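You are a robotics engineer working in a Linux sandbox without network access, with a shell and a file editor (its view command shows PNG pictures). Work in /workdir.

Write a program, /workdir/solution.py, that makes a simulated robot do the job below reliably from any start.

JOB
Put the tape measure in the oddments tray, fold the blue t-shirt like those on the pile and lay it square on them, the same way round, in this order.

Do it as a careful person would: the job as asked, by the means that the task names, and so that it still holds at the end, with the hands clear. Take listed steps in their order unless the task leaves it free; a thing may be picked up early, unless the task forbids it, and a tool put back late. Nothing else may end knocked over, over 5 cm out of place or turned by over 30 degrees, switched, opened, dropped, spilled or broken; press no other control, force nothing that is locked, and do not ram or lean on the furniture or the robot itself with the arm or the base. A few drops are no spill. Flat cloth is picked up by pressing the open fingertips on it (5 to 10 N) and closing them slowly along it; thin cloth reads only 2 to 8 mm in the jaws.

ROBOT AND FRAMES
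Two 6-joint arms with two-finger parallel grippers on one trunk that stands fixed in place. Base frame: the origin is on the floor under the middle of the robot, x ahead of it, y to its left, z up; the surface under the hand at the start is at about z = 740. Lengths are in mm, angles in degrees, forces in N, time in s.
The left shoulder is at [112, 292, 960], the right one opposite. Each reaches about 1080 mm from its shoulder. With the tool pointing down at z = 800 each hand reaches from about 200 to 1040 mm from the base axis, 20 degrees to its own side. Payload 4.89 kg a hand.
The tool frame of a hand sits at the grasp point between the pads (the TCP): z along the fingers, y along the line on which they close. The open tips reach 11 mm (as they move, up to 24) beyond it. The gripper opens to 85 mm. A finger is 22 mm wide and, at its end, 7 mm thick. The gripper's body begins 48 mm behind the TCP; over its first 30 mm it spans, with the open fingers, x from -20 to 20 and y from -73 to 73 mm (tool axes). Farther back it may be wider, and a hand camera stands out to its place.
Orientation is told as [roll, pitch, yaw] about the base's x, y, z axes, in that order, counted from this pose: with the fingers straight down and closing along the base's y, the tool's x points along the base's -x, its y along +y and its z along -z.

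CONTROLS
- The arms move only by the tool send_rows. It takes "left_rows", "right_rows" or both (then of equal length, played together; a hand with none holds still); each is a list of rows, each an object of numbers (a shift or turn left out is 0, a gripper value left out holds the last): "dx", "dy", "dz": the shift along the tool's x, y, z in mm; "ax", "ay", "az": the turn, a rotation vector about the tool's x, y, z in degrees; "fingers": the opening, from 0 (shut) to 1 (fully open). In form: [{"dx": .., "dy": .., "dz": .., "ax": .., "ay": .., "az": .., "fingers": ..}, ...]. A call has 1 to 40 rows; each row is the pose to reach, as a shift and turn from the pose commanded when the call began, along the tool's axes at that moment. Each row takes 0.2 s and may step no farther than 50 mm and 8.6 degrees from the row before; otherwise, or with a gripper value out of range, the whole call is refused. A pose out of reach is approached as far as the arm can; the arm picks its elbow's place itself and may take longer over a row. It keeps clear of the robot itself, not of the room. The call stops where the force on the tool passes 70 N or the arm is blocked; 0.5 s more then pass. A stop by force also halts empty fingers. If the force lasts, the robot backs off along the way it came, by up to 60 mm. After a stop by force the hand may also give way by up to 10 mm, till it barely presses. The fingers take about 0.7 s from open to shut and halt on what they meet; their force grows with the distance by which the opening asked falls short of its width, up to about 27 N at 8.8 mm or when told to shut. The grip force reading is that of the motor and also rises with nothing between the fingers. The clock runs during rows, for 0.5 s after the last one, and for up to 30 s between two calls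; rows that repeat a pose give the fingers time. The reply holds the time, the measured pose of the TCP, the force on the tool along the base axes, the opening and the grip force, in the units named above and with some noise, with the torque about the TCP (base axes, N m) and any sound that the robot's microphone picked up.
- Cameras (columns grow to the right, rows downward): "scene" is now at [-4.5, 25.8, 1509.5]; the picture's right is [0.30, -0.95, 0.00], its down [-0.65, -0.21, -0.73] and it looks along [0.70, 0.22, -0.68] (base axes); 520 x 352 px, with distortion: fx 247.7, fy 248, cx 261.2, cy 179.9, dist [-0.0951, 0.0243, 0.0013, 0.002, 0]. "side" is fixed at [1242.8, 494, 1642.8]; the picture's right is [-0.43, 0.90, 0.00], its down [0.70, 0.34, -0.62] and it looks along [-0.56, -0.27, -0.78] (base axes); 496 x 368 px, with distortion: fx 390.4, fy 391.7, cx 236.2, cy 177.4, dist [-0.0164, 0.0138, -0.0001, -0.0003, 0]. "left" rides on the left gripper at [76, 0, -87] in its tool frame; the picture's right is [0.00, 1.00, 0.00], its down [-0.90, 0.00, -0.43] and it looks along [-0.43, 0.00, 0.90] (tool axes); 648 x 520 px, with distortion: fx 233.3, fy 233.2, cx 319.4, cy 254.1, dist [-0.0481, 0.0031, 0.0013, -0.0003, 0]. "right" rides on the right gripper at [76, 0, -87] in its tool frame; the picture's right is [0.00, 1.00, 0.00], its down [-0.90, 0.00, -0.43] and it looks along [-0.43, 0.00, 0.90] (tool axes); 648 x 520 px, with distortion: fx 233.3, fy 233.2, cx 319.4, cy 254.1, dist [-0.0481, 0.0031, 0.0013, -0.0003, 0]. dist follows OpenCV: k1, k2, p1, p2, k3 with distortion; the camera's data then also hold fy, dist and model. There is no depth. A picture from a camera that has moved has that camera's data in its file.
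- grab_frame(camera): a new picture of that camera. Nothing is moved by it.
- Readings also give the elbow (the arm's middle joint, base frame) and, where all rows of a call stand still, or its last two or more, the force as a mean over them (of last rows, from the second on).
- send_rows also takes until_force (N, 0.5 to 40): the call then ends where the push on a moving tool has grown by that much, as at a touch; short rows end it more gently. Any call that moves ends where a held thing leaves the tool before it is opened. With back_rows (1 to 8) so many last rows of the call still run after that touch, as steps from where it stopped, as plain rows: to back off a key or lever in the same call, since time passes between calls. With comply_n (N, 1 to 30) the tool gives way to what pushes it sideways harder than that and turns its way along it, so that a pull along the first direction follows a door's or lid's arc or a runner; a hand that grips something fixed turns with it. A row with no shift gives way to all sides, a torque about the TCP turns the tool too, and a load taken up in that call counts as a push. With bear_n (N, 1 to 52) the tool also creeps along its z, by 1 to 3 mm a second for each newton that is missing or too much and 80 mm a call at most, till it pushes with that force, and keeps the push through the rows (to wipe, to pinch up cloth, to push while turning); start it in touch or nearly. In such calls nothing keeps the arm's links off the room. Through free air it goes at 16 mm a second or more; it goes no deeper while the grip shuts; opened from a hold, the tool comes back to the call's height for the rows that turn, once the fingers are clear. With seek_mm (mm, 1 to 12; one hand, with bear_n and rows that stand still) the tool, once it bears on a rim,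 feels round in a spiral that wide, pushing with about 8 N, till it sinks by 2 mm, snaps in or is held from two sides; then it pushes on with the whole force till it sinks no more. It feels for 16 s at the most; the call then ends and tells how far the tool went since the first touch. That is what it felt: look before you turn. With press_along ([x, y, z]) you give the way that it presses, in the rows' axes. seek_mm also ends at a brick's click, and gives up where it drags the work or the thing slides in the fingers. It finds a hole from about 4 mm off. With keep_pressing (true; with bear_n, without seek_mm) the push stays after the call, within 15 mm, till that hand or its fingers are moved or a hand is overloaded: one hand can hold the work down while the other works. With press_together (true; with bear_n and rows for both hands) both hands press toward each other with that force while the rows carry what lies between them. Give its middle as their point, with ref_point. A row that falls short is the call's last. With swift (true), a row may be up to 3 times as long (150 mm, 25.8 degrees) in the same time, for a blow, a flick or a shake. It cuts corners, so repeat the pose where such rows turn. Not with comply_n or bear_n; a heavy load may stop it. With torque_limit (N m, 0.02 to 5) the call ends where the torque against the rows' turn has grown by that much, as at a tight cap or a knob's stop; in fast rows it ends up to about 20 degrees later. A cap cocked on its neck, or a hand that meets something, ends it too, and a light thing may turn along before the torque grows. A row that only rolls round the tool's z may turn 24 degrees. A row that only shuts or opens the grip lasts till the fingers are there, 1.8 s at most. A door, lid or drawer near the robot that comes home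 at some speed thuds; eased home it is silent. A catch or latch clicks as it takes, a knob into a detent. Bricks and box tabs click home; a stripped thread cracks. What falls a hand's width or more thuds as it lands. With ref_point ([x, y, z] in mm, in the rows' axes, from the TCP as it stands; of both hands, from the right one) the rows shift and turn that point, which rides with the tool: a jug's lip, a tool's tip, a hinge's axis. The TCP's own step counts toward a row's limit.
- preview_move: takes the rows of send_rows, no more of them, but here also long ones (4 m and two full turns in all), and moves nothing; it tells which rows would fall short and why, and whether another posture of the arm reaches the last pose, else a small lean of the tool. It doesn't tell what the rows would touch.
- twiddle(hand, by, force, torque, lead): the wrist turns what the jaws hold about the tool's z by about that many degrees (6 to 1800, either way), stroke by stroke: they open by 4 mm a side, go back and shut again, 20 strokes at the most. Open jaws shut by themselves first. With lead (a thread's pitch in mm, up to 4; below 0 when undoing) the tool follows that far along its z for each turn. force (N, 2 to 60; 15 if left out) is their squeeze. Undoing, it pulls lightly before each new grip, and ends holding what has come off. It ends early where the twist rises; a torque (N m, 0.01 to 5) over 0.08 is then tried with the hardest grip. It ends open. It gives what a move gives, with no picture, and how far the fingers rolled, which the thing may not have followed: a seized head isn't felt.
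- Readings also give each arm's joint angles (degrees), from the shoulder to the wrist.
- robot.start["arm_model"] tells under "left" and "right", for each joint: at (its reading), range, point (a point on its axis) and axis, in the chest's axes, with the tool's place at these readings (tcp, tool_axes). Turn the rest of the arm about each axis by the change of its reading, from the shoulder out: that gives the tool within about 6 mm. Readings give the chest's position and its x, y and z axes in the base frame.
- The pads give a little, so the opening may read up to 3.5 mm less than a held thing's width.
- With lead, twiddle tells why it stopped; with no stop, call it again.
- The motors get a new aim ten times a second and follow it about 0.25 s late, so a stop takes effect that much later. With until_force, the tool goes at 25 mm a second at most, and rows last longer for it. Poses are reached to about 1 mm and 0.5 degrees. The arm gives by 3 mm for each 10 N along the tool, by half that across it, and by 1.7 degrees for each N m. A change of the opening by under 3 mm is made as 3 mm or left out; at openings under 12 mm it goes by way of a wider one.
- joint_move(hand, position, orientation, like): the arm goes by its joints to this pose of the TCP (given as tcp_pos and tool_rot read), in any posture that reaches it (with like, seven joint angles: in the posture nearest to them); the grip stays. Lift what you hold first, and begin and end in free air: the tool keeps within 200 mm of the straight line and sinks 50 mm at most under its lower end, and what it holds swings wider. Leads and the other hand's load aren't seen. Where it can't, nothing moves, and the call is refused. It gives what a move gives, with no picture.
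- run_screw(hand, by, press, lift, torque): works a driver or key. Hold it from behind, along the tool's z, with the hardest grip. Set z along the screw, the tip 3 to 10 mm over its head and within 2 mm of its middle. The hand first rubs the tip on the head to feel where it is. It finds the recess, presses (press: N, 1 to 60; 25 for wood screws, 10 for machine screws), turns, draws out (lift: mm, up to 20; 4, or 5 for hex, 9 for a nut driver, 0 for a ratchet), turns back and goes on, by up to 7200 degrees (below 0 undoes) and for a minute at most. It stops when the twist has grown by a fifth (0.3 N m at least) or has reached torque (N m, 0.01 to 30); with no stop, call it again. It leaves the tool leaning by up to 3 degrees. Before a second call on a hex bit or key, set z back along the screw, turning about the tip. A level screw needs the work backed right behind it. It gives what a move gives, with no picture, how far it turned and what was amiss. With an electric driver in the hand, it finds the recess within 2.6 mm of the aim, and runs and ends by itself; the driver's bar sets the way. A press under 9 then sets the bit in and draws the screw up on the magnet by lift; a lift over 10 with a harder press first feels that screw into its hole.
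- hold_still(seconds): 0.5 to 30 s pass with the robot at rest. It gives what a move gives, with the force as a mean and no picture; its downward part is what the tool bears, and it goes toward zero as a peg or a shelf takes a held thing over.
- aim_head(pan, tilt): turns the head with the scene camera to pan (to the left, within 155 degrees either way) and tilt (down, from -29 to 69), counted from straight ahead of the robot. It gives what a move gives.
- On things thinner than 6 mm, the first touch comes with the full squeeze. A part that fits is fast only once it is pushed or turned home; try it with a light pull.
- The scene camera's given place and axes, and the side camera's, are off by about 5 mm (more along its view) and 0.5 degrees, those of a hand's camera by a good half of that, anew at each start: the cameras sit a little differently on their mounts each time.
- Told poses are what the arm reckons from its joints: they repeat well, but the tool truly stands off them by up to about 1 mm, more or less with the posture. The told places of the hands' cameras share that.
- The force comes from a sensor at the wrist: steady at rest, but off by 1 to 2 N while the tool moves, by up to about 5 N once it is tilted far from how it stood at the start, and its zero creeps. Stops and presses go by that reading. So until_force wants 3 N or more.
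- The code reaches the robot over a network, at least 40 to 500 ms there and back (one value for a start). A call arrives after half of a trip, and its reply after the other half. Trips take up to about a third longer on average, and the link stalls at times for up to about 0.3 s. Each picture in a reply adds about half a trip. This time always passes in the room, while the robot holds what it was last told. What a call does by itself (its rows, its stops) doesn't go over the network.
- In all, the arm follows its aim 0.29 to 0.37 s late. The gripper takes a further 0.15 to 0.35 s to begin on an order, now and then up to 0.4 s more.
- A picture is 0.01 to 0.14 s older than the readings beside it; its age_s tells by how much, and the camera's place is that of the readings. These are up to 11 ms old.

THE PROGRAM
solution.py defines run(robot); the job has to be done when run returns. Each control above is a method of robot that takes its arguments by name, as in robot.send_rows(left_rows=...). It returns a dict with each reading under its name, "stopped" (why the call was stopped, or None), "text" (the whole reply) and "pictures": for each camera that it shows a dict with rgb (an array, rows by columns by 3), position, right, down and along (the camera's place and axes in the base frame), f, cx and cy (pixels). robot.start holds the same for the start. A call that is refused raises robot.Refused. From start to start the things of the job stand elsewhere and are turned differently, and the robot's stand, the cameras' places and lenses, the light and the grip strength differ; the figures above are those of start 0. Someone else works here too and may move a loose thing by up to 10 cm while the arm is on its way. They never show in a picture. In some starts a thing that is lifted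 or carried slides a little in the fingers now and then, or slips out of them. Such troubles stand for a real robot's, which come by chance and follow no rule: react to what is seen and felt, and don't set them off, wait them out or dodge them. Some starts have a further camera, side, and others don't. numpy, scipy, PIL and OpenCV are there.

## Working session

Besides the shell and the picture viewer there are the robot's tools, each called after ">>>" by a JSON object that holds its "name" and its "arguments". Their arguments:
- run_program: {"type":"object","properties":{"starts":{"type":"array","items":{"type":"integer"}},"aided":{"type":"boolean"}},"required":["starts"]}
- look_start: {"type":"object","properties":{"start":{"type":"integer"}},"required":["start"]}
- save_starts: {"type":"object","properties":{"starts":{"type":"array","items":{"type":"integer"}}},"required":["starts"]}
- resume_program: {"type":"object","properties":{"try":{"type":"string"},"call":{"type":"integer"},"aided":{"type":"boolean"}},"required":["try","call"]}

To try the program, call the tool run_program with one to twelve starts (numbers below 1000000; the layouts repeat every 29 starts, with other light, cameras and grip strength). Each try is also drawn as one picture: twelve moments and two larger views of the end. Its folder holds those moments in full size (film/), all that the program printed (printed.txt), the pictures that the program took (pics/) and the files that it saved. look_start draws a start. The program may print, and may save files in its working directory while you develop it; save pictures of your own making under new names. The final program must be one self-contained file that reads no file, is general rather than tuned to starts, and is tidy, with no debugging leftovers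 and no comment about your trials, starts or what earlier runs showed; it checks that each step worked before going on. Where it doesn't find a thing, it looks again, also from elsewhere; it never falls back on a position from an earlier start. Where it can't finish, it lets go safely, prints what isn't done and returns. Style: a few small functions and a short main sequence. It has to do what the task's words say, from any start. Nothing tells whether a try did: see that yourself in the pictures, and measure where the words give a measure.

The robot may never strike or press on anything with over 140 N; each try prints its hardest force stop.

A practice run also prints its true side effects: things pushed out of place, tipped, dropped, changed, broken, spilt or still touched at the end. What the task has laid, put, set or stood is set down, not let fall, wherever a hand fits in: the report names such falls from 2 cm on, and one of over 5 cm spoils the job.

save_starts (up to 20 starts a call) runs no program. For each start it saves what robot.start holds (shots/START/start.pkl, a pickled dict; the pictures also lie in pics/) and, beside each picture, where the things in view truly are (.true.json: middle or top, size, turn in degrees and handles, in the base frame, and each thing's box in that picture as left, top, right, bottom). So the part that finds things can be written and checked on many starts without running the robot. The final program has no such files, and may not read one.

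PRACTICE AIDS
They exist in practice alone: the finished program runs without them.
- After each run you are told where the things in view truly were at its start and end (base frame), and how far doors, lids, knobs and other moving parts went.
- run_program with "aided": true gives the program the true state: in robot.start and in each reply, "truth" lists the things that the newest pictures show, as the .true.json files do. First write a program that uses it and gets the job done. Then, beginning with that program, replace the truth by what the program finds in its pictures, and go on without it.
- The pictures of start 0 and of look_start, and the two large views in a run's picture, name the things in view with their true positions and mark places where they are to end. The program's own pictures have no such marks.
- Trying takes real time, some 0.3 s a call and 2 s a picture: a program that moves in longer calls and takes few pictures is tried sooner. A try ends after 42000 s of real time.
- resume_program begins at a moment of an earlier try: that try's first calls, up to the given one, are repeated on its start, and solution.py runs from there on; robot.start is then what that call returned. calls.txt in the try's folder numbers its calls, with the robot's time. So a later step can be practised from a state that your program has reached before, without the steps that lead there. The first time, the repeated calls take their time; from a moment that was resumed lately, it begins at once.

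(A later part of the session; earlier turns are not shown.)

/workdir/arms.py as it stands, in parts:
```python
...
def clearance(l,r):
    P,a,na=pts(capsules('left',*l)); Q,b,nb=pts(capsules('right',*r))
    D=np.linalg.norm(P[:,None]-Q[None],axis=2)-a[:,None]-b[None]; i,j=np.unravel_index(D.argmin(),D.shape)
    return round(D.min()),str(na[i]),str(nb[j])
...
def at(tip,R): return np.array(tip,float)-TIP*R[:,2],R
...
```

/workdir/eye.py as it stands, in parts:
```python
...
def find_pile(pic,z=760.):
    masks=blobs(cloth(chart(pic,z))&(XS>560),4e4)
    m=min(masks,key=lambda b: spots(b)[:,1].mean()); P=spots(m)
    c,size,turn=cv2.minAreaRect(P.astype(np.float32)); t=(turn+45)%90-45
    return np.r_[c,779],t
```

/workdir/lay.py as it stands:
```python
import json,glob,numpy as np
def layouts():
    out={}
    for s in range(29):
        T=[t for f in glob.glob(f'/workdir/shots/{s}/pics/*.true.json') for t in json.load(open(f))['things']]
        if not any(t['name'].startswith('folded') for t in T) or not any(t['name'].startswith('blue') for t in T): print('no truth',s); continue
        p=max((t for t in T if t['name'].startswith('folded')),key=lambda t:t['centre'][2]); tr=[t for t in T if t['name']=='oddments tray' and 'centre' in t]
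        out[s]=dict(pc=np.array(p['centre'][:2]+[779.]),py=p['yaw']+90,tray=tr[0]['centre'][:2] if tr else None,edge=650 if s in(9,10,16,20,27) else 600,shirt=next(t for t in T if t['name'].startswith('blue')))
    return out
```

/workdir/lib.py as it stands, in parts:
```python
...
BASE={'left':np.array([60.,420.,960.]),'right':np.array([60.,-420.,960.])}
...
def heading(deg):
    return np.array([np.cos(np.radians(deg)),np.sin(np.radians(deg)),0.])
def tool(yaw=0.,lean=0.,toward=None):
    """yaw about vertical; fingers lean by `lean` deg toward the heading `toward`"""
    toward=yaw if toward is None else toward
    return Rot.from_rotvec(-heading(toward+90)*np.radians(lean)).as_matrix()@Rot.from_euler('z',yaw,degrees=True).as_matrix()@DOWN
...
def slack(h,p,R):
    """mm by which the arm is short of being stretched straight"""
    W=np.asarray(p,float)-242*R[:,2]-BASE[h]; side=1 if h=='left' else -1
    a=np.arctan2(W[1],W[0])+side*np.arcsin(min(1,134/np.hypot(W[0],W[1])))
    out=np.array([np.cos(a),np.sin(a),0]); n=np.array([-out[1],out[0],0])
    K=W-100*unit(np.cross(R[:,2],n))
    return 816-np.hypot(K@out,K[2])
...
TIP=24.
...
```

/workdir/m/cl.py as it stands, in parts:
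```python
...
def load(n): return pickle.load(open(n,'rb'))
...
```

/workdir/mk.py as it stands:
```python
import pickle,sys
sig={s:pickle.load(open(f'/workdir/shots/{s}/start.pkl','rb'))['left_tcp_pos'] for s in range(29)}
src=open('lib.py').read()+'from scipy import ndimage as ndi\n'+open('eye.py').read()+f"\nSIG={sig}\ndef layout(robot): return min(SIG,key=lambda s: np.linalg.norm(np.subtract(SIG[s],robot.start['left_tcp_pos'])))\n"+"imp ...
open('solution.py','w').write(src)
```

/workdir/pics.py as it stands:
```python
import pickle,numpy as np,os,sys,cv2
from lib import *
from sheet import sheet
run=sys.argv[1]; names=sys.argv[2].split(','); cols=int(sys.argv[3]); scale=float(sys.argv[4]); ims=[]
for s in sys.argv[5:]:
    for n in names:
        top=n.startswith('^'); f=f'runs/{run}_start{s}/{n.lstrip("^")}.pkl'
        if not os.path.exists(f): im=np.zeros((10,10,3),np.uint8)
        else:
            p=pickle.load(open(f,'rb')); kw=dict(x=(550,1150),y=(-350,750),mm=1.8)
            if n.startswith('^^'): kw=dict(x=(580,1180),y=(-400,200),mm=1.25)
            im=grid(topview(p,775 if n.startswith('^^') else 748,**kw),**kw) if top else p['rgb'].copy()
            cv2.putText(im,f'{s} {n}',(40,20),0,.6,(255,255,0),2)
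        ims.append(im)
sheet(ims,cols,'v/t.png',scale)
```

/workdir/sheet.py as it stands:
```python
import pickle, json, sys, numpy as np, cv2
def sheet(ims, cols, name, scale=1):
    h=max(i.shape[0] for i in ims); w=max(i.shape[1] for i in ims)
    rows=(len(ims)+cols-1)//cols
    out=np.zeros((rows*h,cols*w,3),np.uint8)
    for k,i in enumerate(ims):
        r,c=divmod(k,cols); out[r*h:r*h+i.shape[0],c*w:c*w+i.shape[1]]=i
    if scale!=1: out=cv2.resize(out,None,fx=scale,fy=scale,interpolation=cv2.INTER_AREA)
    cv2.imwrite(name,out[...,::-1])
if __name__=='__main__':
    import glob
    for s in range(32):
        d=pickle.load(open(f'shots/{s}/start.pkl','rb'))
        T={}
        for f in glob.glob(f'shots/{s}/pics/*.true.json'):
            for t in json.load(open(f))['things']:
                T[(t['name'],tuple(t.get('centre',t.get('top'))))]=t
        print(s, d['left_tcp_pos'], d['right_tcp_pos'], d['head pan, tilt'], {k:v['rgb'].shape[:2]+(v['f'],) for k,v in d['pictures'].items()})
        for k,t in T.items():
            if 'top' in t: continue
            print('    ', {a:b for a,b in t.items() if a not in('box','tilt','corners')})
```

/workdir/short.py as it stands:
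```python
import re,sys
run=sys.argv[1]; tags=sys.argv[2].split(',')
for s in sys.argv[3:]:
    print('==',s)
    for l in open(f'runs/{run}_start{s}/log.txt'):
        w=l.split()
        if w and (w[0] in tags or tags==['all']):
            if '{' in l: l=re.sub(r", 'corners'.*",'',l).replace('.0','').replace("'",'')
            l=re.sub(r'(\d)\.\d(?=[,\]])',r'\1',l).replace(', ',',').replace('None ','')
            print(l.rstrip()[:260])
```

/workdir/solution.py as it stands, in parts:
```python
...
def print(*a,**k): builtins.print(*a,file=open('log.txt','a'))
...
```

```bash
cd /workdir; cat > tmp1.py <<'E'
from arms import *
for edge in (600,650):
  for cy in (100,140):
    print('edge',edge,'cy',cy)
    for name,F,G in(('corner',[edge+340,cy+228,745],[edge+80,cy+235,745]),('landed',[edge+340,cy+45,760],[edge+80,cy+40,760]),('edge',[edge+335,cy+133,745],[edge+90,cy+133,745])):
        for yl,yr in((-170,0),(-90,90),(-90,60),(0,0)):
            b=np.degrees(np.arctan2(G[1]+420,G[0]-60))
            for lr in range(0,50,2):
                R=tool(yr,lr,b)
                if slack('right',*at(G,R))>=8: break
            print('  ',name,yl,yr,'lean',lr,[clearance(at(F,tool(yl,ll,-15)),at(G,tool(yr,max(lr,m),b))) for ll,m in((0,0),(0,20),(10,25))],round(slack('left',*at(F,tool(yl)))))
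E
python3 tmp1.py
```

```text
edge 600 cy 100
   corner -170 0 lean 14 [(80, 'fore', 'w3'), (85, 'elbow', 'w3'), (86, 'w2', 'w3')] 40
   corner -90 90 lean 14 [(80, 'fore', 'w3'), (85, 'elbow', 'w3'), (86, 'w2', 'w3')] 40
   corner -90 60 lean 14 [(80, 'fore', 'w3'), (85, 'elbow', 'w3'), (86, 'w2', 'w3')] 40
   corner 0 0 lean 14 [(80, 'fore', 'w3'), (85, 'elbow', 'w3'), (86, 'w2', 'w3')] 40
   landed -170 0 lean 0 [(55, 'w2', 'w2'), (100, 'elbow', 'w2'), (106, 'w2', 'w3')] 1
   landed -90 90 lean 0 [(55, 'w2', 'w2'), (100, 'elbow', 'w2'), (106, 'w2', 'w3')] 1
   landed -90 60 lean 0 [(55, 'w2', 'w2'), (100, 'elbow', 'w2'), (106, 'w2', 'w3')] 1
   landed 0 0 lean 0 [(55, 'w2', 'w2'), (100, 'elbow', 'w2'), (106, 'w2', 'w3')] 1
   edge -170 0 lean 0 [(36, 'w2', 'w2'), (106, 'elbow', 'w3'), (84, 'w2', 'w3')] 30
   edge -90 90 lean 0 [(36, 'w2', 'w2'), (106, 'elbow', 'w3'), (84, 'w2', 'w3')] 30
   edge -90 60 lean 0 [(36, 'w2', 'w2'), (106, 'elbow', 'w3'), (84, 'w2', 'w3')] 30
   edge 0 0 lean 0 [(36, 'w2', 'w2'), (106, 'elbow', 'w3'), (84, 'w2', 'w3')] 30
edge 600 cy 140
   corner -170 0 lean 22 [(81, 'elbow', 'w3'), (81, 'elbow', 'w3'), (83, 'w2', 'w3')] 43
   corner -90 90 lean 22 [(81, 'elbow', 'w3'), (81, 'elbow', 'w3'), (83, 'w2', 'w3')] 43
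   corner -90 60 lean 22 [(81, 'elbow', 'w3'), (81, 'elbow', 'w3'), (83, 'w2', 'w3')] 43
   corner 0 0 lean 22 [(81, 'elbow', 'w3'), (81, 'elbow', 'w3'), (83, 'w2', 'w3')] 43
   landed -170 0 lean 0 [(53, 'w2', 'w2'), (99, 'elbow', 'w3'), (102, 'w2', 'w3')] 12
   landed -90 90 lean 0 [(53, 'w2', 'w2'), (99, 'elbow', 'w3'), (102, 'w2', 'w3')] 12
   landed -90 60 lean 0 [(53, 'w2', 'w2'), (99, 'elbow', 'w3'), (102, 'w2', 'w3')] 12
   landed 0 0 lean 0 [(53, 'w2', 'w2'), (99, 'elbow', 'w3'), (102, 'w2', 'w3')] 12
   edge -170 0 lean 6 [(56, 'w2', 'w3'), (103, 'elbow', 'w3'), (80, 'w2', 'w3')] 37
   edge -90 90 lean 6 [(56, 'w2', 'w3'), (103, 'elbow', 'w3'), (80, 'w2', 'w3')] 37
   edge -90 60 lean 6 [(56, 'w2', 'w3'), (103, 'elbow', 'w3'), (80, 'w2', 'w3')] 37
   edge 0 0 lean 6 [(56, 'w2', 'w3'), (103, 'elbow', 'w3'), (80, 'w2', 'w3')] 37
edge 650 cy 100
   corner -170 0 lean 22 [(44, 'elbow', 'w2'), (44, 'elbow', 'w2'), (87, 'w2', 'w3')] -10
   corner -90 90 lean 22 [(44, 'elbow', 'w2'), (44, 'elbow', 'w2'), (87, 'w2', 'w3')] -10
   corner -90 60 lean 22 [(44, 'elbow', 'w2'), (44, 'elbow', 'w2'), (87, 'w2', 'w3')] -10
   corner 0 0 lean 22 [(44, 'elbow', 'w2'), (44, 'elbow', 'w2'), (87, 'w2', 'w3')] -10
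   landed -170 0 lean 0 [(54, 'w2', 'w2'), (118, 'elbow', 'w2'), (106, 'w2', 'w3')] -47
   landed -90 90 lean 0 [(54, 'w2', 'w2'), (118, 'elbow', 'w2'), (106, 'w2', 'w3')] -47
   landed -90 60 lean 0 [(54, 'w2', 'w2'), (118, 'elbow', 'w2'), (106, 'w2', 'w3')] -47
   landed 0 0 lean 0 [(54, 'w2', 'w2'), (118, 'elbow', 'w2'), (106, 'w2', 'w3')] -47
   edge -170 0 lean 6 [(58, 'w2', 'w3'), (84, 'elbow', 'w2'), (84, 'w2', 'w3')] -20
   edge -90 90 lean 6 [(58, 'w2', 'w3'), (84, 'elbow', 'w2'), (84, 'w2', 'w3')] -20
   edge -90 60 lean 6 [(58, 'w2', 'w3'), (84, 'elbow', 'w2'), (84, 'w2', 'w3')] -20
   edge 0 0 lean 6 [(58, 'w2', 'w3'), (84, 'elbow', 'w2'), (84, 'w2', 'w3')] -20
edge 650 cy 140
   corner -170 0 lean 32 [(43, 'elbow', 'w2'), (43, 'elbow', 'w2'), (100, 'elbow', 'w3')] -7
   corner -90 90 lean 32 [(43, 'elbow', 'w2'), (43, 'elbow', 'w2'), (100, 'elbow', 'w3')] -7
   corner -90 60 lean 32 [(43, 'elbow', 'w2'), (43, 'elbow', 'w2'), (100, 'elbow', 'w3')] -7
   corner 0 0 lean 32 [(43, 'elbow', 'w2'), (43, 'elbow', 'w2'), (100, 'elbow', 'w3')] -7
   landed -170 0 lean 0 [(53, 'w2', 'w2'), (101, 'elbow', 'w2'), (102, 'w2', 'w3')] -36
   landed -90 90 lean 0 [(53, 'w2', 'w2'), (101, 'elbow', 'w2'), (102, 'w2', 'w3')] -36
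   landed -90 60 lean 0 [(53, 'w2', 'w2'), (101, 'elbow', 'w2'), (102, 'w2', 'w3')] -36
   landed 0 0 lean 0 [(53, 'w2', 'w2'), (101, 'elbow', 'w2'), (102, 'w2', 'w3')] -36
   edge -170 0 lean 14 [(65, 'elbow', 'w2'), (70, 'elbow', 'w2'), (81, 'w2', 'w3')] -13
   edge -90 90 lean 14 [(65, 'elbow', 'w2'), (70, 'elbow', 'w2'), (81, 'w2', 'w3')] -13
   edge -90 60 lean 14 [(65, 'elbow', 'w2'), (70, 'elbow', 'w2'), (81, 'w2', 'w3')] -13
   edge 0 0 lean 14 [(65, 'elbow', 'w2'), (70, 'elbow', 'w2'), (81, 'w2', 'w3')] -13
```

View /workdir/v/t.png

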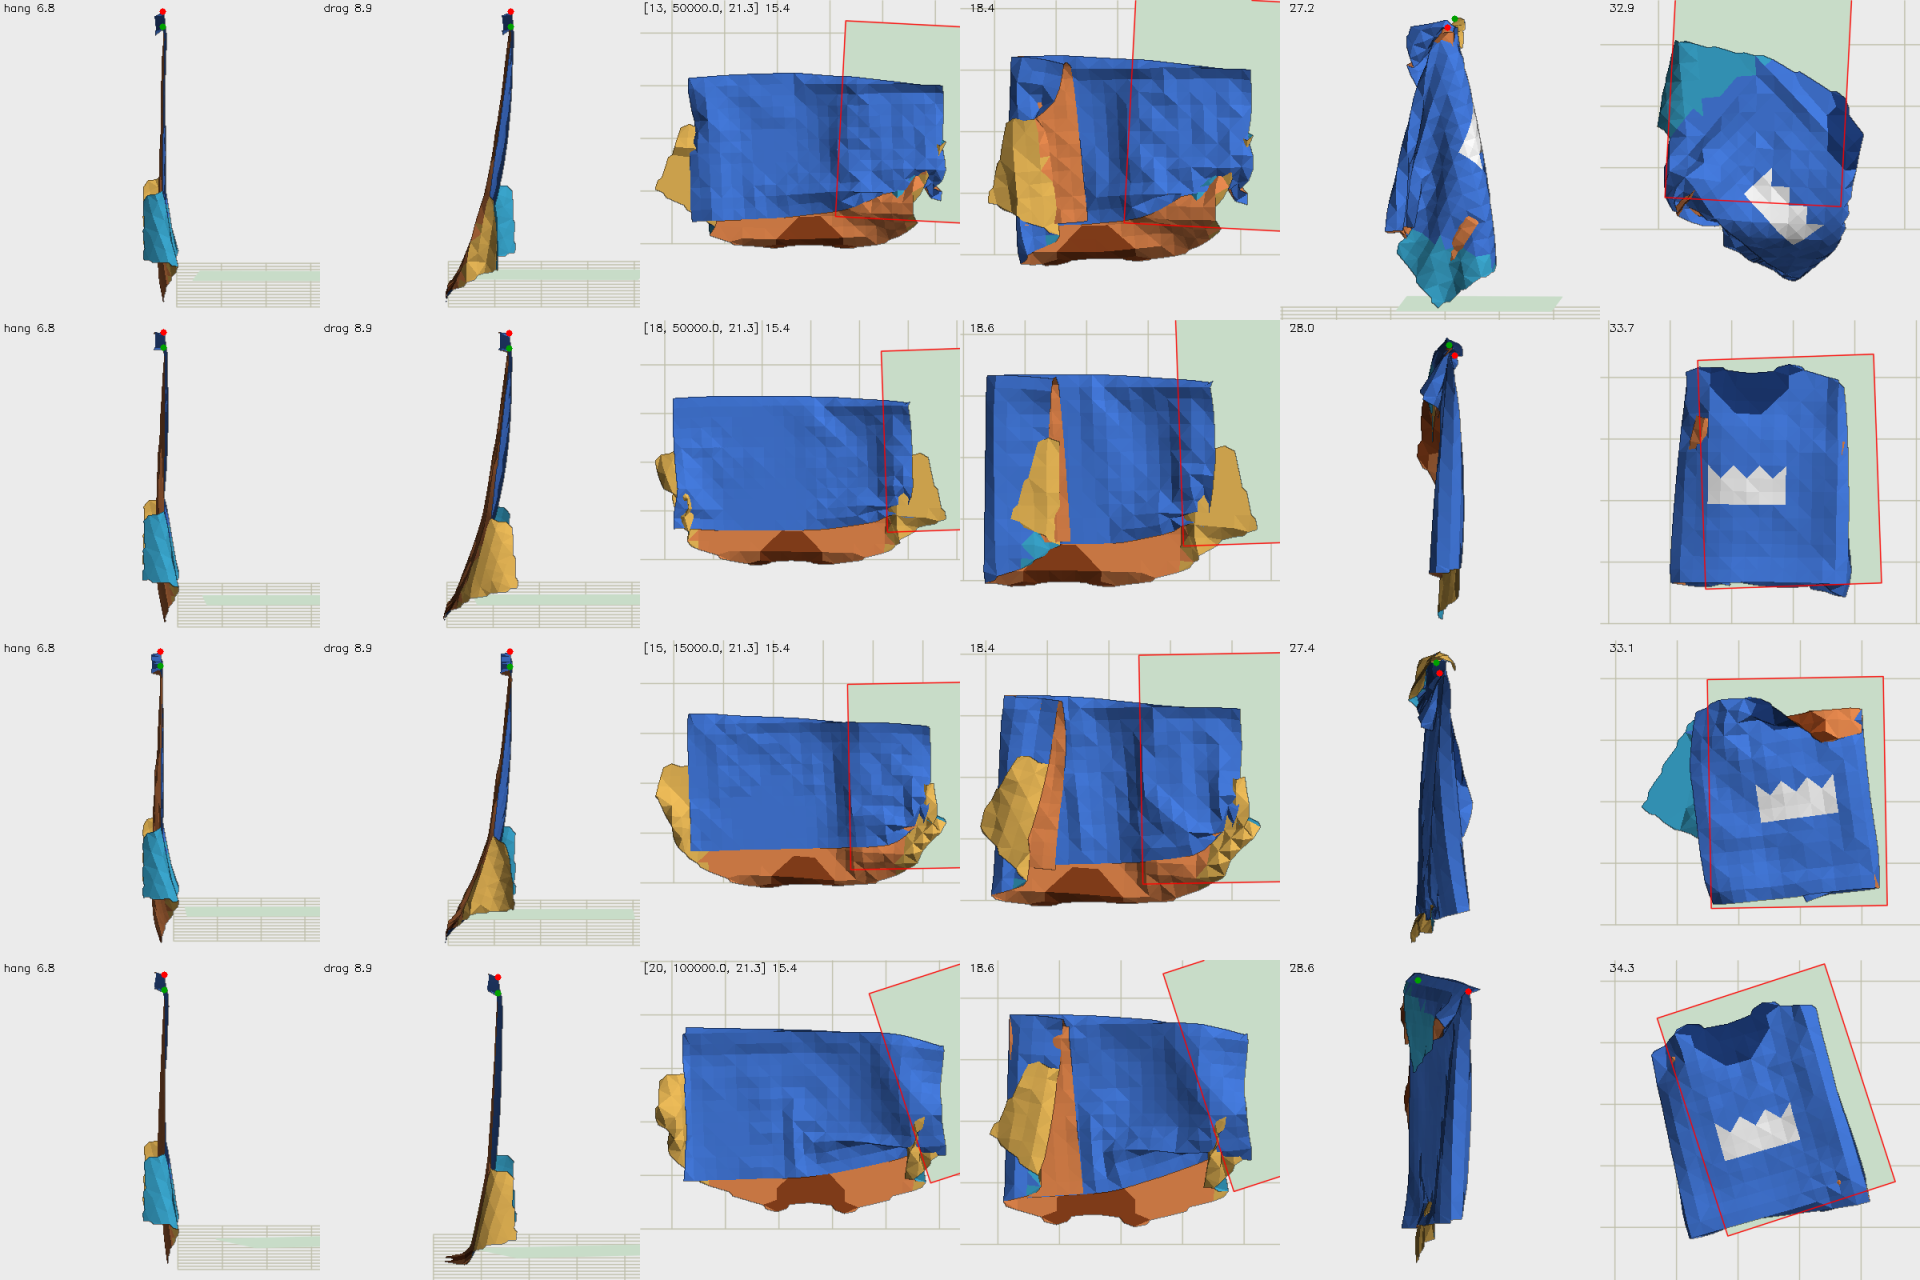

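```bash
cd /workdir; cat > tmp1.py <<'E'
import pickle,numpy as np,glob,json
from lib import *
from scipy import ndimage as ndi
exec(open('eye.py').read())
import lay,io,contextlib
with contextlib.redirect_stdout(io.StringIO()): L=lay.layouts()
def need(h,tip,most=88):
    b=np.degrees(np.arctan2(*(tip-BASE[h])[1::-1]))
    for l in range(0,most,2):
        R=tool(b,l)
        if slack(h,tip-TIP*R[:,2],R)>=8: return l
    return 999
out={}
for s in range(29):
    st=pickle.load(open(f'shots/{s}/start.pkl','rb')); edge=650 if s in(9,10,16,20,27) else 600
    T=[t for f in glob.glob(f'shots/{s}/pics/*.true.json') for t in json.load(open(f))['things']]
    for f in glob.glob(f'runs/00[56]_start{s}/*.pkl'): T+=pickle.load(open(f,'rb')).get('truth') or []
    P=[t for t in T if t['name'].startswith('folded')]; tape=[t['centre'] for t in T if t['name']=='tape measure' and 'centre' in t]; tray=[t['centre'] for t in T if t['name']=='oddments tray' and 'centre' in t]
    if P: p=max(P,key=lambda t:t['centre'][2]); pc,py=np.array(p['centre']),p['yaw']+90; src='T'
    else:
        try: pc,py=find_pile(st['pictures']['scene']); src='v'
        except Exception as e: print(s,'fail',tape[:1]); continue
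    pc=np.array([pc[0],pc[1],779.]); out[s]=(pc,py,edge)
    side=pc+143*heading(py+90)+np.linspace(-186,160,30)[:,None]*heading(py); pl=side[side[:,0]<edge+380,1].max()
    print(s,src,pc[:2].round(),round(py),edge,'tape',tape[:1],'tray',tray[:1],'pl',round(pl),'F lean',need('right',np.array([edge+350,pl+25,745.])),'turn',need('right',np.array([edge+375,pl+25,1020.])))
pickle.dump(out,open('piles.pkl','wb'))
E
python3 tmp1.py
```

```text
0 T [ 907. -162.] 18 600 tape [[867.0, -169.0, 790.0]] tray [[700.0, 640.0, 752.0]] pl 9 F lean 20 turn 36
1 T [ 852. -169.] 5 600 tape [[812.0, -167.0, 790.0]] tray [[700.0, 640.0, 752.0]] pl -15 F lean 18 turn 34
2 T [874. -82.] 4 600 tape [[834.0, -80.0, 790.0]] tray [[700.0, 740.0, 752.0]] pl 68 F lean 28 turn 44
3 T [ 829. -115.] -1 600 tape [[789.0, -109.0, 790.0]] tray [[693.0, 780.0, 752.0]] pl 31 F lean 22 turn 38
4 T [ 889. -109.] 1 600 tape [[850.0, -104.0, 790.0]] tray [[700.0, 740.0, 752.0]] pl 36 F lean 24 turn 38
5 T [ 818. -153.] 0 600 tape [[778.0, -149.0, 790.0]] tray [[700.0, 690.0, 752.0]] pl -10 F lean 18 turn 34
6 v [ 864. -108.] 0 600 tape [[823.0, -107.0, 790.0]] tray [] pl 35 F lean 24 turn 38
7 T [ 847. -194.] 2 600 tape [[807.0, -190.0, 790.0]] tray [[700.0, 640.0, 752.0]] pl -46 F lean 14 turn 30
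8 T [ 915. -120.] -2 600 tape [[876.0, -114.0, 790.0]] tray [[700.0, 690.0, 752.0]] pl 29 F lean 22 turn 38
9 T [ 952. -166.] -9 650 tape [[898.0, -166.0, 790.0]] tray [[750.0, 640.0, 752.0]] pl 4 F lean 32 turn 48
10 v [ 914. -170.] -2 650 tape [[875.0, -163.0, 790.0]] tray [[750.0, 640.0, 752.0]] pl -19 F lean 30 turn 46
11 T [ 869. -144.] 8 600 tape [[829.0, -144.0, 790.0]] tray [[700.0, 690.0, 752.0]] pl 15 F lean 20 turn 36
12 T [ 837. -115.] 2 600 tape [[797.0, -111.0, 790.0]] tray [[700.0, 740.0, 752.0]] pl 33 F lean 22 turn 38
13 T [ 858. -152.] -2 600 tape [[818.0, -146.0, 790.0]] tray [] pl -3 F lean 18 turn 34
14 T [870. -45.] -6 600 tape [[832.0, -35.0, 790.0]] tray [[700.0, 740.0, 752.0]] pl 117 F lean 36 turn 52
15 T [ 846. -106.] 0 600 tape [[807.0, -100.0, 790.0]] tray [] pl 37 F lean 24 turn 40
16 v [ 870. -195.] 6 650 tape [[850.0, -192.0, 790.0]] tray [[750.0, 640.0, 752.0]] pl -36 F lean 28 turn 42
17 T [ 897. -142.] 4 600 tape [[857.0, -140.0, 790.0]] tray [[750.0, 690.0, 752.0]] pl 7 F lean 20 turn 36
18 T [ 830. -165.] -9 600 tape [[792.0, -153.0, 790.0]] tray [[700.0, 640.0, 752.0]] pl 5 F lean 20 turn 36
19 T [830. -63.] -3 600 tape [[791.0, -56.0, 790.0]] tray [[700.0, 740.0, 752.0]] pl 90 F lean 32 turn 46
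20 v [ 928. -170.] 12 650 tape [[882.0, -158.0, 790.0]] tray [[750.0, 640.0, 752.0]] pl -5 F lean 32 turn 46
21 v [ 894. -133.] -3 600 tape [[845.0, -134.0, 790.0]] tray [[700.0, 640.0, 752.0]] pl 21 F lean 22 turn 38
22 T [ 902. -177.] 12 600 tape [[862.0, -181.0, 790.0]] tray [] pl -16 F lean 18 turn 34
23 T [ 801. -105.] 0 600 tape [[761.0, -100.0, 790.0]] tray [] pl 38 F lean 24 turn 40
24 v [ 882. -109.] -1 600 tape [[873.0, -100.0, 790.0]] tray [[700.0, 690.0, 752.0]] pl 37 F lean 24 turn 40
25 T [815. -95.] 1 600 tape [[775.0, -91.0, 790.0]] tray [] pl 51 F lean 26 turn 40
26 T [ 826. -123.] -7 600 tape [[787.0, -113.0, 790.0]] tray [] pl 42 F lean 24 turn 40
27 v [ 917. -157.] 18 650 tape [[912.0, -169.0, 790.0]] tray [[750.0, 640.0, 752.0]] pl 29 F lean 36 turn 52
28 v [ 888. -155.] 1 600 tape [[855.0, -144.0, 790.0]] tray [[700.0, 690.0, 752.0]] pl -11 F lean 18 turn 34
```

```bash
cd /workdir; python3 pics.py 006 s_left,s_right 4 0.75 0 9 14 18; cat runs/006_start0/printed.txt | head -40; ls runs/006_start0 runs/006_start0/film
```

```text
runs/006_start0:
b.pkl
c.pkl
c_left.pkl
c_right.pkl
calls.txt
e_right.pkl
f.pkl
f_scene.pkl
film
film.png
g.pkl
i.pkl
i_left.pkl
i_right.pkl
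j_scene.pkl
k.pkl
k_scene.pkl
l.pkl
log.txt
m.pkl
m_left.pkl
m_right.pkl
pics
printed.txt
s_left.pkl
s_right.pkl
solution.py
t_left.pkl
t_right.pkl
tape_left.pkl

runs/006_start0/film:
00_0s.png
01_12s.png
02_20s.png
03_40s.png
04_53s.png
05_68s.png
06_74s.png
07_83s.png
08_94s.png
09_101s.png
10_101s.png
11_112s.png
```

View /workdir/v/t.png

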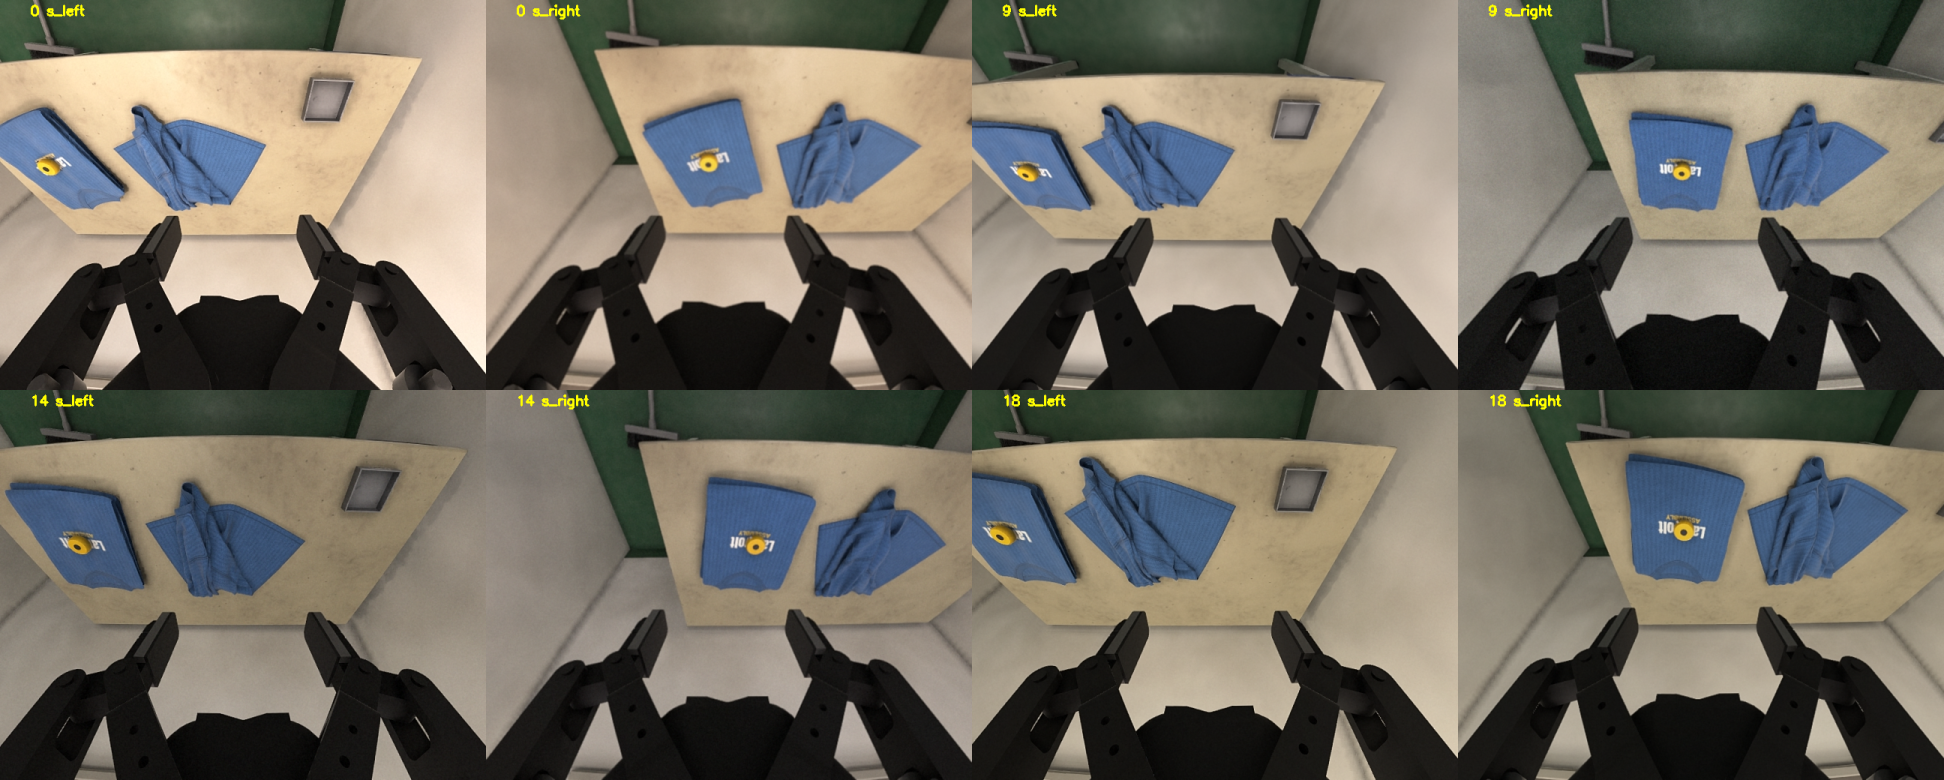

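```bash
cd /workdir; mkdir -p old; cp lib.py eye.py body.py mk.py old/; python3 short.py 006 tape,grip,set 3 9 0 | cut -c1-200; tail -5 runs/006_start8/log.txt | cut -c1-250;  python3 short.py 006 lift 8 0 | cut -c1-250; head -30 runs/006_start3/calls.txt | cut -c1-200; grep -h "own_corners" runs/004_start*/log.txt runs/004_start*/printed.txt 2>/dev/null | head -8 | cut -c1-300; ls runs
```

```text
== 3
tape [ 789.  -105.5  779. ] [ 789.1 -108.7  779. ]
grip t=14.9 l [789,-108,805] [-0,-0,-35] F[1,0,0] gap 53.6 g25.6 | r [635,-329,1124] [-0,-10,0] F[0,0,-0] gap 85.2 g0.0
set t=49.5 l [699,694,765] [-0,0,45] F[0,-0,-0] gap 0.0 g20.0 | r [635,-329,1124] [-0,-10,0] F[0,0,-0] gap 85.2 g0.0
== 9
tape [ 894.9 -168.6  779. ] [ 897.1 -168.8  779. ]
grip t=11.2 l [672,419,1152] [-0,-17,0] F[-0,-0,0] gap 85.1 g0.0 | r [896,-168,804] [0,-0,16] F[-0,-0,0] gap 53.1 g20.6
set t=15.1 stopped in row 4 (right hand): the force on the tool changed by as much as was asked; the commanded pose now lies on the row's line,as far along as the tool got l [672,419,1152] [-0,-17,0] 
tape [829.7 -99.4 779. ] [831.8 -99.1 779. ]
grip t=32.4 l [830,-99,820] [0,-5,-34] F[-3,-2,24] gap 0.0 g11.2 | r [636,-331,1123] [0,-10,0] F[-0,-0,0] gap 66.7 g0.0
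set t=62.8 stopped in row 32 (left hand): the force on the tool changed by as much as was asked; the commanded pose now lies on the row's line,as far along as the tool got l [758,590,787] [-0,-5,40] F
== 0
tape [ 860.2 -168.5  779. ] [ 866.5 -170.1  779. ]
grip t=14.3 l [860,-165,807] [-0,-20,-36] F[-0,-0,0] gap 53.5 g26.8 | r [635,-329,1123] [-0,-10,-0] F[-0,0,-0] gap 85.3 g0.2
set t=21.5 stopped in row 4 (left hand): the force on the tool changed by as much as was asked; the commanded pose now lies on the row's line,as far along as the tool got l [696,631,772] [0,-20,45] F[
grip t=17.0 None l [871.8, -109.7, 807.6] [0.3, -15.2, -33.5] F[-0.5, -0.8, 0.4] gap 53.7 g20.0 | r [635.0, -329.6, 1123.9] [-0.1, -10.2, 0.0] F[0.9, 0.2, 0.0] gap 85.3 g0.1
set t=24.8 stopped in row 4 (left hand): the force on the tool changed by as much as was asked; the commanded pose now lies on the row's line, as far along as the tool got l [694.8, 695.1, 772.4] [-0.1, -15.2, 44.8] F[0.7, -0.1, 0.8] gap 53.7 g19.6 |
down t=36.7 None l [820.2, 527.3, 768.5] [-0.2, 0.2, -33.1] F[-0.1, -0.3, 0.0] gap 35.7 g0.2 | r [776.4, 121.4, 768.9] [-0.2, 0.1, 16.6] F[0.3, -0.8, 0.1] gap 35.4 g0.0
pinch t=44.8 None l [819.9, 527.3, 766.7] [0.0, 0.2, -33.1] F[0.8, -1.6, 5.2] gap 5.1 g4.9 | r [776.6, 121.5, 766.8] [0.1, -0.3, 16.6] F[-0.4, 0.4, 5.4] gap 5.1 g4.4
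lift t=48.0 stopped in row 10 (right hand): the held thing left the tool; the commanded pose is now the measured one l [818.0, 485.7, 1071.0] [2.5, -52.8, -5.4] F[-0.2, -0.8, -0.4] gap 4.8 g4.3 | r [814.8, 40.2, 1071.6] [-1.7, -52.3, 2.9] F[3.1, -1.0
== 8
lift t=48.0 stopped in row 10 (right hand): the held thing left the tool; the commanded pose is now the measured one l [818,485,1071] [2,-52,-5] F[-0,-0,-0] gap 4.8 g4.3 | r [814,40,1071] [-1,-52,2] F[3,-1,0] gap 0.0 g16.0
== 0
lift t=44.0 l [681,481,1342] [0,-75,-0] F[-0,-2,2] gap 3.6 g26.6 | r [681,31,1342] [-0,-75,0] F[-1,3,-3] gap 2.3 g26.8
1 2.4 s send_rows
2 2.6 s grab_frame
3 2.9 s grab_frame
4 6.0 s send_rows
5 10.0 s send_rows
6 10.2 s grab_frame
7 12.4 s send_rows
8 14.9 s send_rows
9 16.6 s send_rows
10 27.1 s send_rows
11 37.5 s send_rows
12 47.9 s send_rows
13 49.5 s send_rows
14 51.3 s send_rows
15 53.1 s send_rows
16 55.8 s send_rows
17 56.0 s grab_frame
18 56.3 s grab_frame
19 59.7 s send_rows
20 68.1 s send_rows
21 72.5 s send_rows
22 75.7 s send_rows
23 75.9 s grab_frame
24 80.2 s send_rows
25 81.9 s send_rows
26 84.7 s send_rows
27 84.9 s grab_frame
28 85.2 s grab_frame
29 85.6 s grab_frame
30 89.0 s send_rows
    a {'own_corners': [[887.0, 202.0, 1339.0], [905.0, -156.0, 1398.0], [963.0, -129.0, 882.0], [1002.0, 159.0, 893.0]], 'neck': [906.0, 87.0, 791.0], 'top_z': 1441.0, 'lies_open': 0.09, 'corners': [[939.0, -176.0, 886.0], [984.0, 217.0, 1034.0], [879.0, 233.0, 846.0], [885.0, -146.0, 1412.0]]}
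    b {'own_corners': [[472.0, 163.0, 928.0], [475.0, -155.0, 994.0], [913.0, -143.0, 797.0], [846.0, 248.0, 741.0]], 'neck': [917.0, 82.0, 742.0], 'top_z': 1032.0, 'lies_open': 0.55, 'corners': [[888.0, -193.0, 786.0], [843.0, 289.0, 747.0], [471.0, 222.0, 917.0], [475.0, -155.0, 994.0]]}
    c {'own_corners': [[476.0, 166.0, 926.0], [566.0, -5.0, 730.0], [893.0, -134.0, 804.0], [846.0, 248.0, 741.0]], 'neck': [917.0, 82.0, 742.0], 'top_z': 1032.0, 'lies_open': 0.45, 'corners': [[899.0, -132.0, 784.0], [843.0, 289.0, 747.0], [463.0, 217.0, 926.0], [777.0, -150.0, 800.0]]}
    f {'own_corners': [[904.0, 603.0, 1259.0], [907.0, 590.0, 958.0], [727.0, 478.0, 756.0], [974.0, 497.0, 782.0]], 'neck': [908.0, 395.0, 742.0], 'top_z': 1340.0, 'lies_open': 0.14, 'corners': [[983.0, 474.0, 783.0], [904.0, 603.0, 1259.0], [700.0, 530.0, 755.0], [848.0, 341.0, 742.0]]}
    g {'own_corners': [[636.0, 600.0, 948.0], [773.0, 601.0, 789.0], [724.0, 479.0, 746.0], [954.0, 510.0, 751.0]], 'neck': [909.0, 396.0, 742.0], 'top_z': 1041.0, 'lies_open': 0.18, 'corners': [[953.0, 527.0, 754.0], [636.0, 600.0, 948.0], [620.0, 517.0, 968.0], [849.0, 342.0, 745.0]]}
    h {'own_corners': [[856.0, 595.0, 785.0], [830.0, 602.0, 787.0], [763.0, 488.0, 744.0], [997.0, 518.0, 743.0]], 'neck': [932.0, 391.0, 742.0], 'top_z': 817.0, 'lies_open': 0.16, 'corners': [[1001.0, 545.0, 743.0], [823.0, 622.0, 748.0], [704.0, 485.0, 779.0], [868.0, 342.0, 746.0]]}
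    i {'own_corners': [[846.0, 597.0, 790.0], [825.0, 603.0, 789.0], [762.0, 488.0, 744.0], [997.0, 516.0, 742.0]], 'neck': [932.0, 390.0, 742.0], 'top_z': 822.0, 'lies_open': 0.17, 'corners': [[1001.0, 544.0, 747.0], [825.0, 622.0, 747.0], [697.0, 484.0, 767.0], [868.0, 341.0, 745.0]]}
    a {'own_corners': [[926.0, 146.0, 1340.0], [902.0, -155.0, 1402.0], [992.0, -150.0, 887.0], [938.0, 214.0, 864.0]], 'neck': [916.0, -4.0, 770.0], 'top_z': 1437.0, 'lies_open': 0.13, 'corners': [[986.0, -178.0, 897.0], [997.0, 225.0, 860.0], [894.0, 209.0, 993.0], [882.0, -144.0, 1414.0]]}
003_start0
004_start1
004_start5
005_start0
005_start1
005_start11
005_start14
005_start18
005_start2
005_start3
005_start4
005_start5
005_start7
005_start8
005_start9
006_start0
006_start1
006_start11
006_start14
006_start18
006_start2
006_start3
006_start4
006_start5
006_start7
006_start8
006_start9
```

```bash
cd /workdir; for r in 005 006; do for s in 0 1 2 3 4 5 7 8 9 11 14 18; do echo -n "$r $s: "; grep -E "^(pinch|lift|laid|line|taut|hang|half)" runs/${r}_start$s/log.txt | sed -E 's/^(\w+) t=([0-9.]+).* l .*gap ([0-9.]+) g([0-9.]+) \| .*gap ([0-9.]+) g([0-9.]+)/\1 \3@\4 \5@\6;/' | tr '\n' ' ' | cut -c1-230; echo; done; done
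```

```text
005 0: pinch 4.4@5.9 2.3@26.8; hang 4.4@5.5 2.3@27.0; laid 4.4@4.9 2.3@26.6; pinch 0.0@20.2 33.6@0.1; pinch 0.0@20.3 3.6@27.0; line 0.0@20.7 3.6@27.0; taut 0.0@20.7 3.6@27.2; half 0.0@20.0 3.1@26.8; 

005 1: pinch 3.2@33.1 2.4@32.5; hang 3.2@32.4 2.4@32.8; laid 3.2@32.5 2.4@33.0; pinch 0.0@23.3 34.4@0.1; pinch 0.0@23.7 0.0@24.6; line 0.0@23.4 0.0@24.2; taut 0.0@24.0 0.0@24.7; half 0.0@23.8 0.0@24.8; 

005 2: pinch 3.2@4.0 3.6@3.6; hang 2.0@30.0 2.0@29.9; laid 2.0@29.8 2.0@29.9; pinch 34.0@0.0 33.6@0.1; pinch 0.0@22.3 3.2@6.8; line 0.0@22.8 2.8@5.8; taut 0.0@22.6 2.8@5.4; half 0.0@22.4 2.4@4.6; 

005 3: 
005 4: 
005 5: pinch 4.4@5.9 4.4@11.0; hang 4.4@5.7 4.0@11.3; laid 4.4@6.2 4.0@11.0; pinch 0.0@30.1 33.5@0.1; pinch 0.0@29.8 3.6@4.9; line 0.0@30.4 2.0@41.3; taut 0.0@30.3 2.0@41.9; half 0.0@30.0 2.0@41.5; 

005 7: pinch 4.8@6.0 2.5@20.7; hang 4.4@5.0 2.5@20.8; laid 4.4@5.6 2.5@21.2; pinch 34.4@0.1 34.0@0.1; pinch 0.0@15.0 3.2@20.3; line 0.0@15.1 2.9@20.9; taut 0.0@15.0 2.9@20.8; half 0.0@15.2 2.5@21.3; 

005 8: 
005 9: 
005 11: pinch 1.1@29.4 4.0@4.8; hang 0.7@30.1 4.0@4.6; laid 0.7@29.8 4.0@4.4; pinch 0.0@24.8 33.8@0.1; pinch 0.0@24.3 0.0@24.4; line 0.0@24.5 0.0@24.5; taut 0.0@24.7 0.0@24.4; half 0.0@24.3 0.0@23.9; 

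005 14: 
005 18: pinch 4.0@12.2 2.0@43.7; hang 4.0@11.5 2.0@43.7; laid 4.0@11.2 2.0@44.1; pinch 36.7@0.1 34.1@0.0; pinch 0.0@35.6 2.9@8.0; line 0.0@35.5 2.9@7.8; taut 0.0@35.4 2.9@7.8; half 0.0@35.3 2.9@7.2; 

006 0: pinch 6.3@8.7 3.1@3.5; lift 3.6@26.6 2.3@26.8; laid 3.6@27.2 2.3@26.6; pinch 1.7@27.1 6.1@5.3; line 1.7@26.9 0.0@22.1; taut 1.7@26.3 0.0@22.0; half 1.7@26.7 0.0@21.8; pinch 0.0@22.0 0.0@21.9; hang 0.0@22.1 0.0@21.3; 

006 1: pinch 4.8@6.9 2.8@32.8; lift 4.3@6.4 2.8@33.2; laid 4.3@6.3 2.8@32.8; pinch 3.6@3.7 2.0@32.9; line 0.0@26.4 1.5@32.4; taut 0.0@25.9 1.5@32.7; half 0.0@26.5 1.5@33.0; pinch 0.0@26.5 0.0@26.2; hang 0.0@26.4 0.0@26.9; 

006 2: pinch 6.4@7.5 2.0@30.2; lift 4.0@29.1 2.0@30.1; laid 4.0@29.8 2.0@29.5; pinch 2.4@29.6 2.0@29.7; line 2.0@30.2 2.0@29.6; taut 2.0@29.5 2.0@29.8; half 2.0@29.7 2.0@30.1; pinch 5.2@4.3 3.2@4.1; hang 2.4@30.2 2.8@3.8; 

006 3: pinch 4.4@6.8 2.4@25.3; lift 4.4@6.5 2.4@26.1; laid 4.4@6.1 2.4@24.9; pinch 2.0@26.1 4.4@4.5; line 2.0@25.9 4.0@3.0; taut 2.0@26.0 4.0@3.2; half 2.0@25.4 3.6@2.9; pinch 0.0@20.3 0.0@21.4; hang 0.0@19.7 0.0@20.7; 

006 4: pinch 5.9@6.5 2.3@27.8; lift 4.3@27.5 2.3@27.9; laid 4.3@28.2 2.3@27.4; pinch 2.0@27.5 2.0@27.9; line 2.0@27.9 1.7@27.8; taut 2.0@27.7 1.7@27.1; half 2.0@28.2 1.7@27.5; pinch 5.3@4.6 2.3@28.1; hang 2.6@28.0 2.3@28.4; 

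006 5: pinch 4.8@4.3 4.8@5.7; lift 3.2@41.3 4.8@6.2; laid 3.2@41.6 4.8@6.4; pinch 1.6@41.2 2.0@41.8; line 1.6@41.5 0.0@33.7; taut 1.6@42.1 0.0@33.5; half 1.6@41.5 0.0@34.1; pinch 0.0@33.8 0.0@33.4; hang 0.0@33.8 0.0@33.7; 

006 7: pinch 4.8@5.0 5.1@4.0; lift 4.4@4.1 2.1@20.3; laid 4.4@4.4 2.1@20.7; pinch 3.2@4.3 3.2@20.5; line 0.0@16.9 3.2@20.8; taut 0.0@16.8 3.2@20.8; half 0.0@17.3 2.9@20.9; pinch 42.8@0.1 42.8@0.1; hang 0.0@16.7 0.0@15.7; 

006 8: pinch 5.1@4.9 5.1@4.4; lift 4.8@4.3 0.0@16.0; 

006 9: pinch 4.4@20.9 4.4@21.0; lift 3.9@20.8 4.4@21.2; laid 3.9@20.8 4.4@20.4; pinch 3.2@2.5 6.0@3.5; line 0.0@17.0 3.7@21.6; taut 0.0@17.2 3.7@20.2; half 0.0@16.7 3.2@20.8; pinch 0.0@17.1 0.0@17.2; hang 0.0@17.3 0.0@16.5; 

006 11: pinch 4.0@29.6 4.3@4.4; lift 4.0@29.9 2.2@29.8; laid 4.0@29.8 2.2@29.6; pinch 4.3@9.4 4.0@5.1; line 4.3@8.7 0.0@24.8; taut 4.3@8.8 0.0@24.4; half 4.0@8.3 0.0@23.6; pinch 0.0@23.0 0.0@24.5; hang 0.0@22.7 0.0@23.9; 

006 14: pinch 4.8@4.5 2.9@9.5; lift 4.5@4.4 1.9@9.0; laid 4.5@4.0 1.9@8.2; pinch 3.8@4.3 6.4@7.3; line 3.8@3.9 4.8@20.6; taut 3.8@3.2 4.8@20.7; half 3.8@4.0 4.5@20.7; pinch 0.0@16.2 0.0@15.4; hang 0.0@16.9 0.0@15.4; 

006 18: pinch 4.8@4.4 1.5@43.5; lift 2.9@44.4 1.5@44.0; laid 2.9@44.3 1.5@43.9; pinch 2.0@10.0 2.0@43.5; line 0.0@0.0 1.5@43.8; taut 0.0@0.0 1.5@44.0; half 0.0@0.0 1.5@43.3; pinch 0.0@35.4 0.0@36.0; hang 0.0@35.2 0.0@35.6; 
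```

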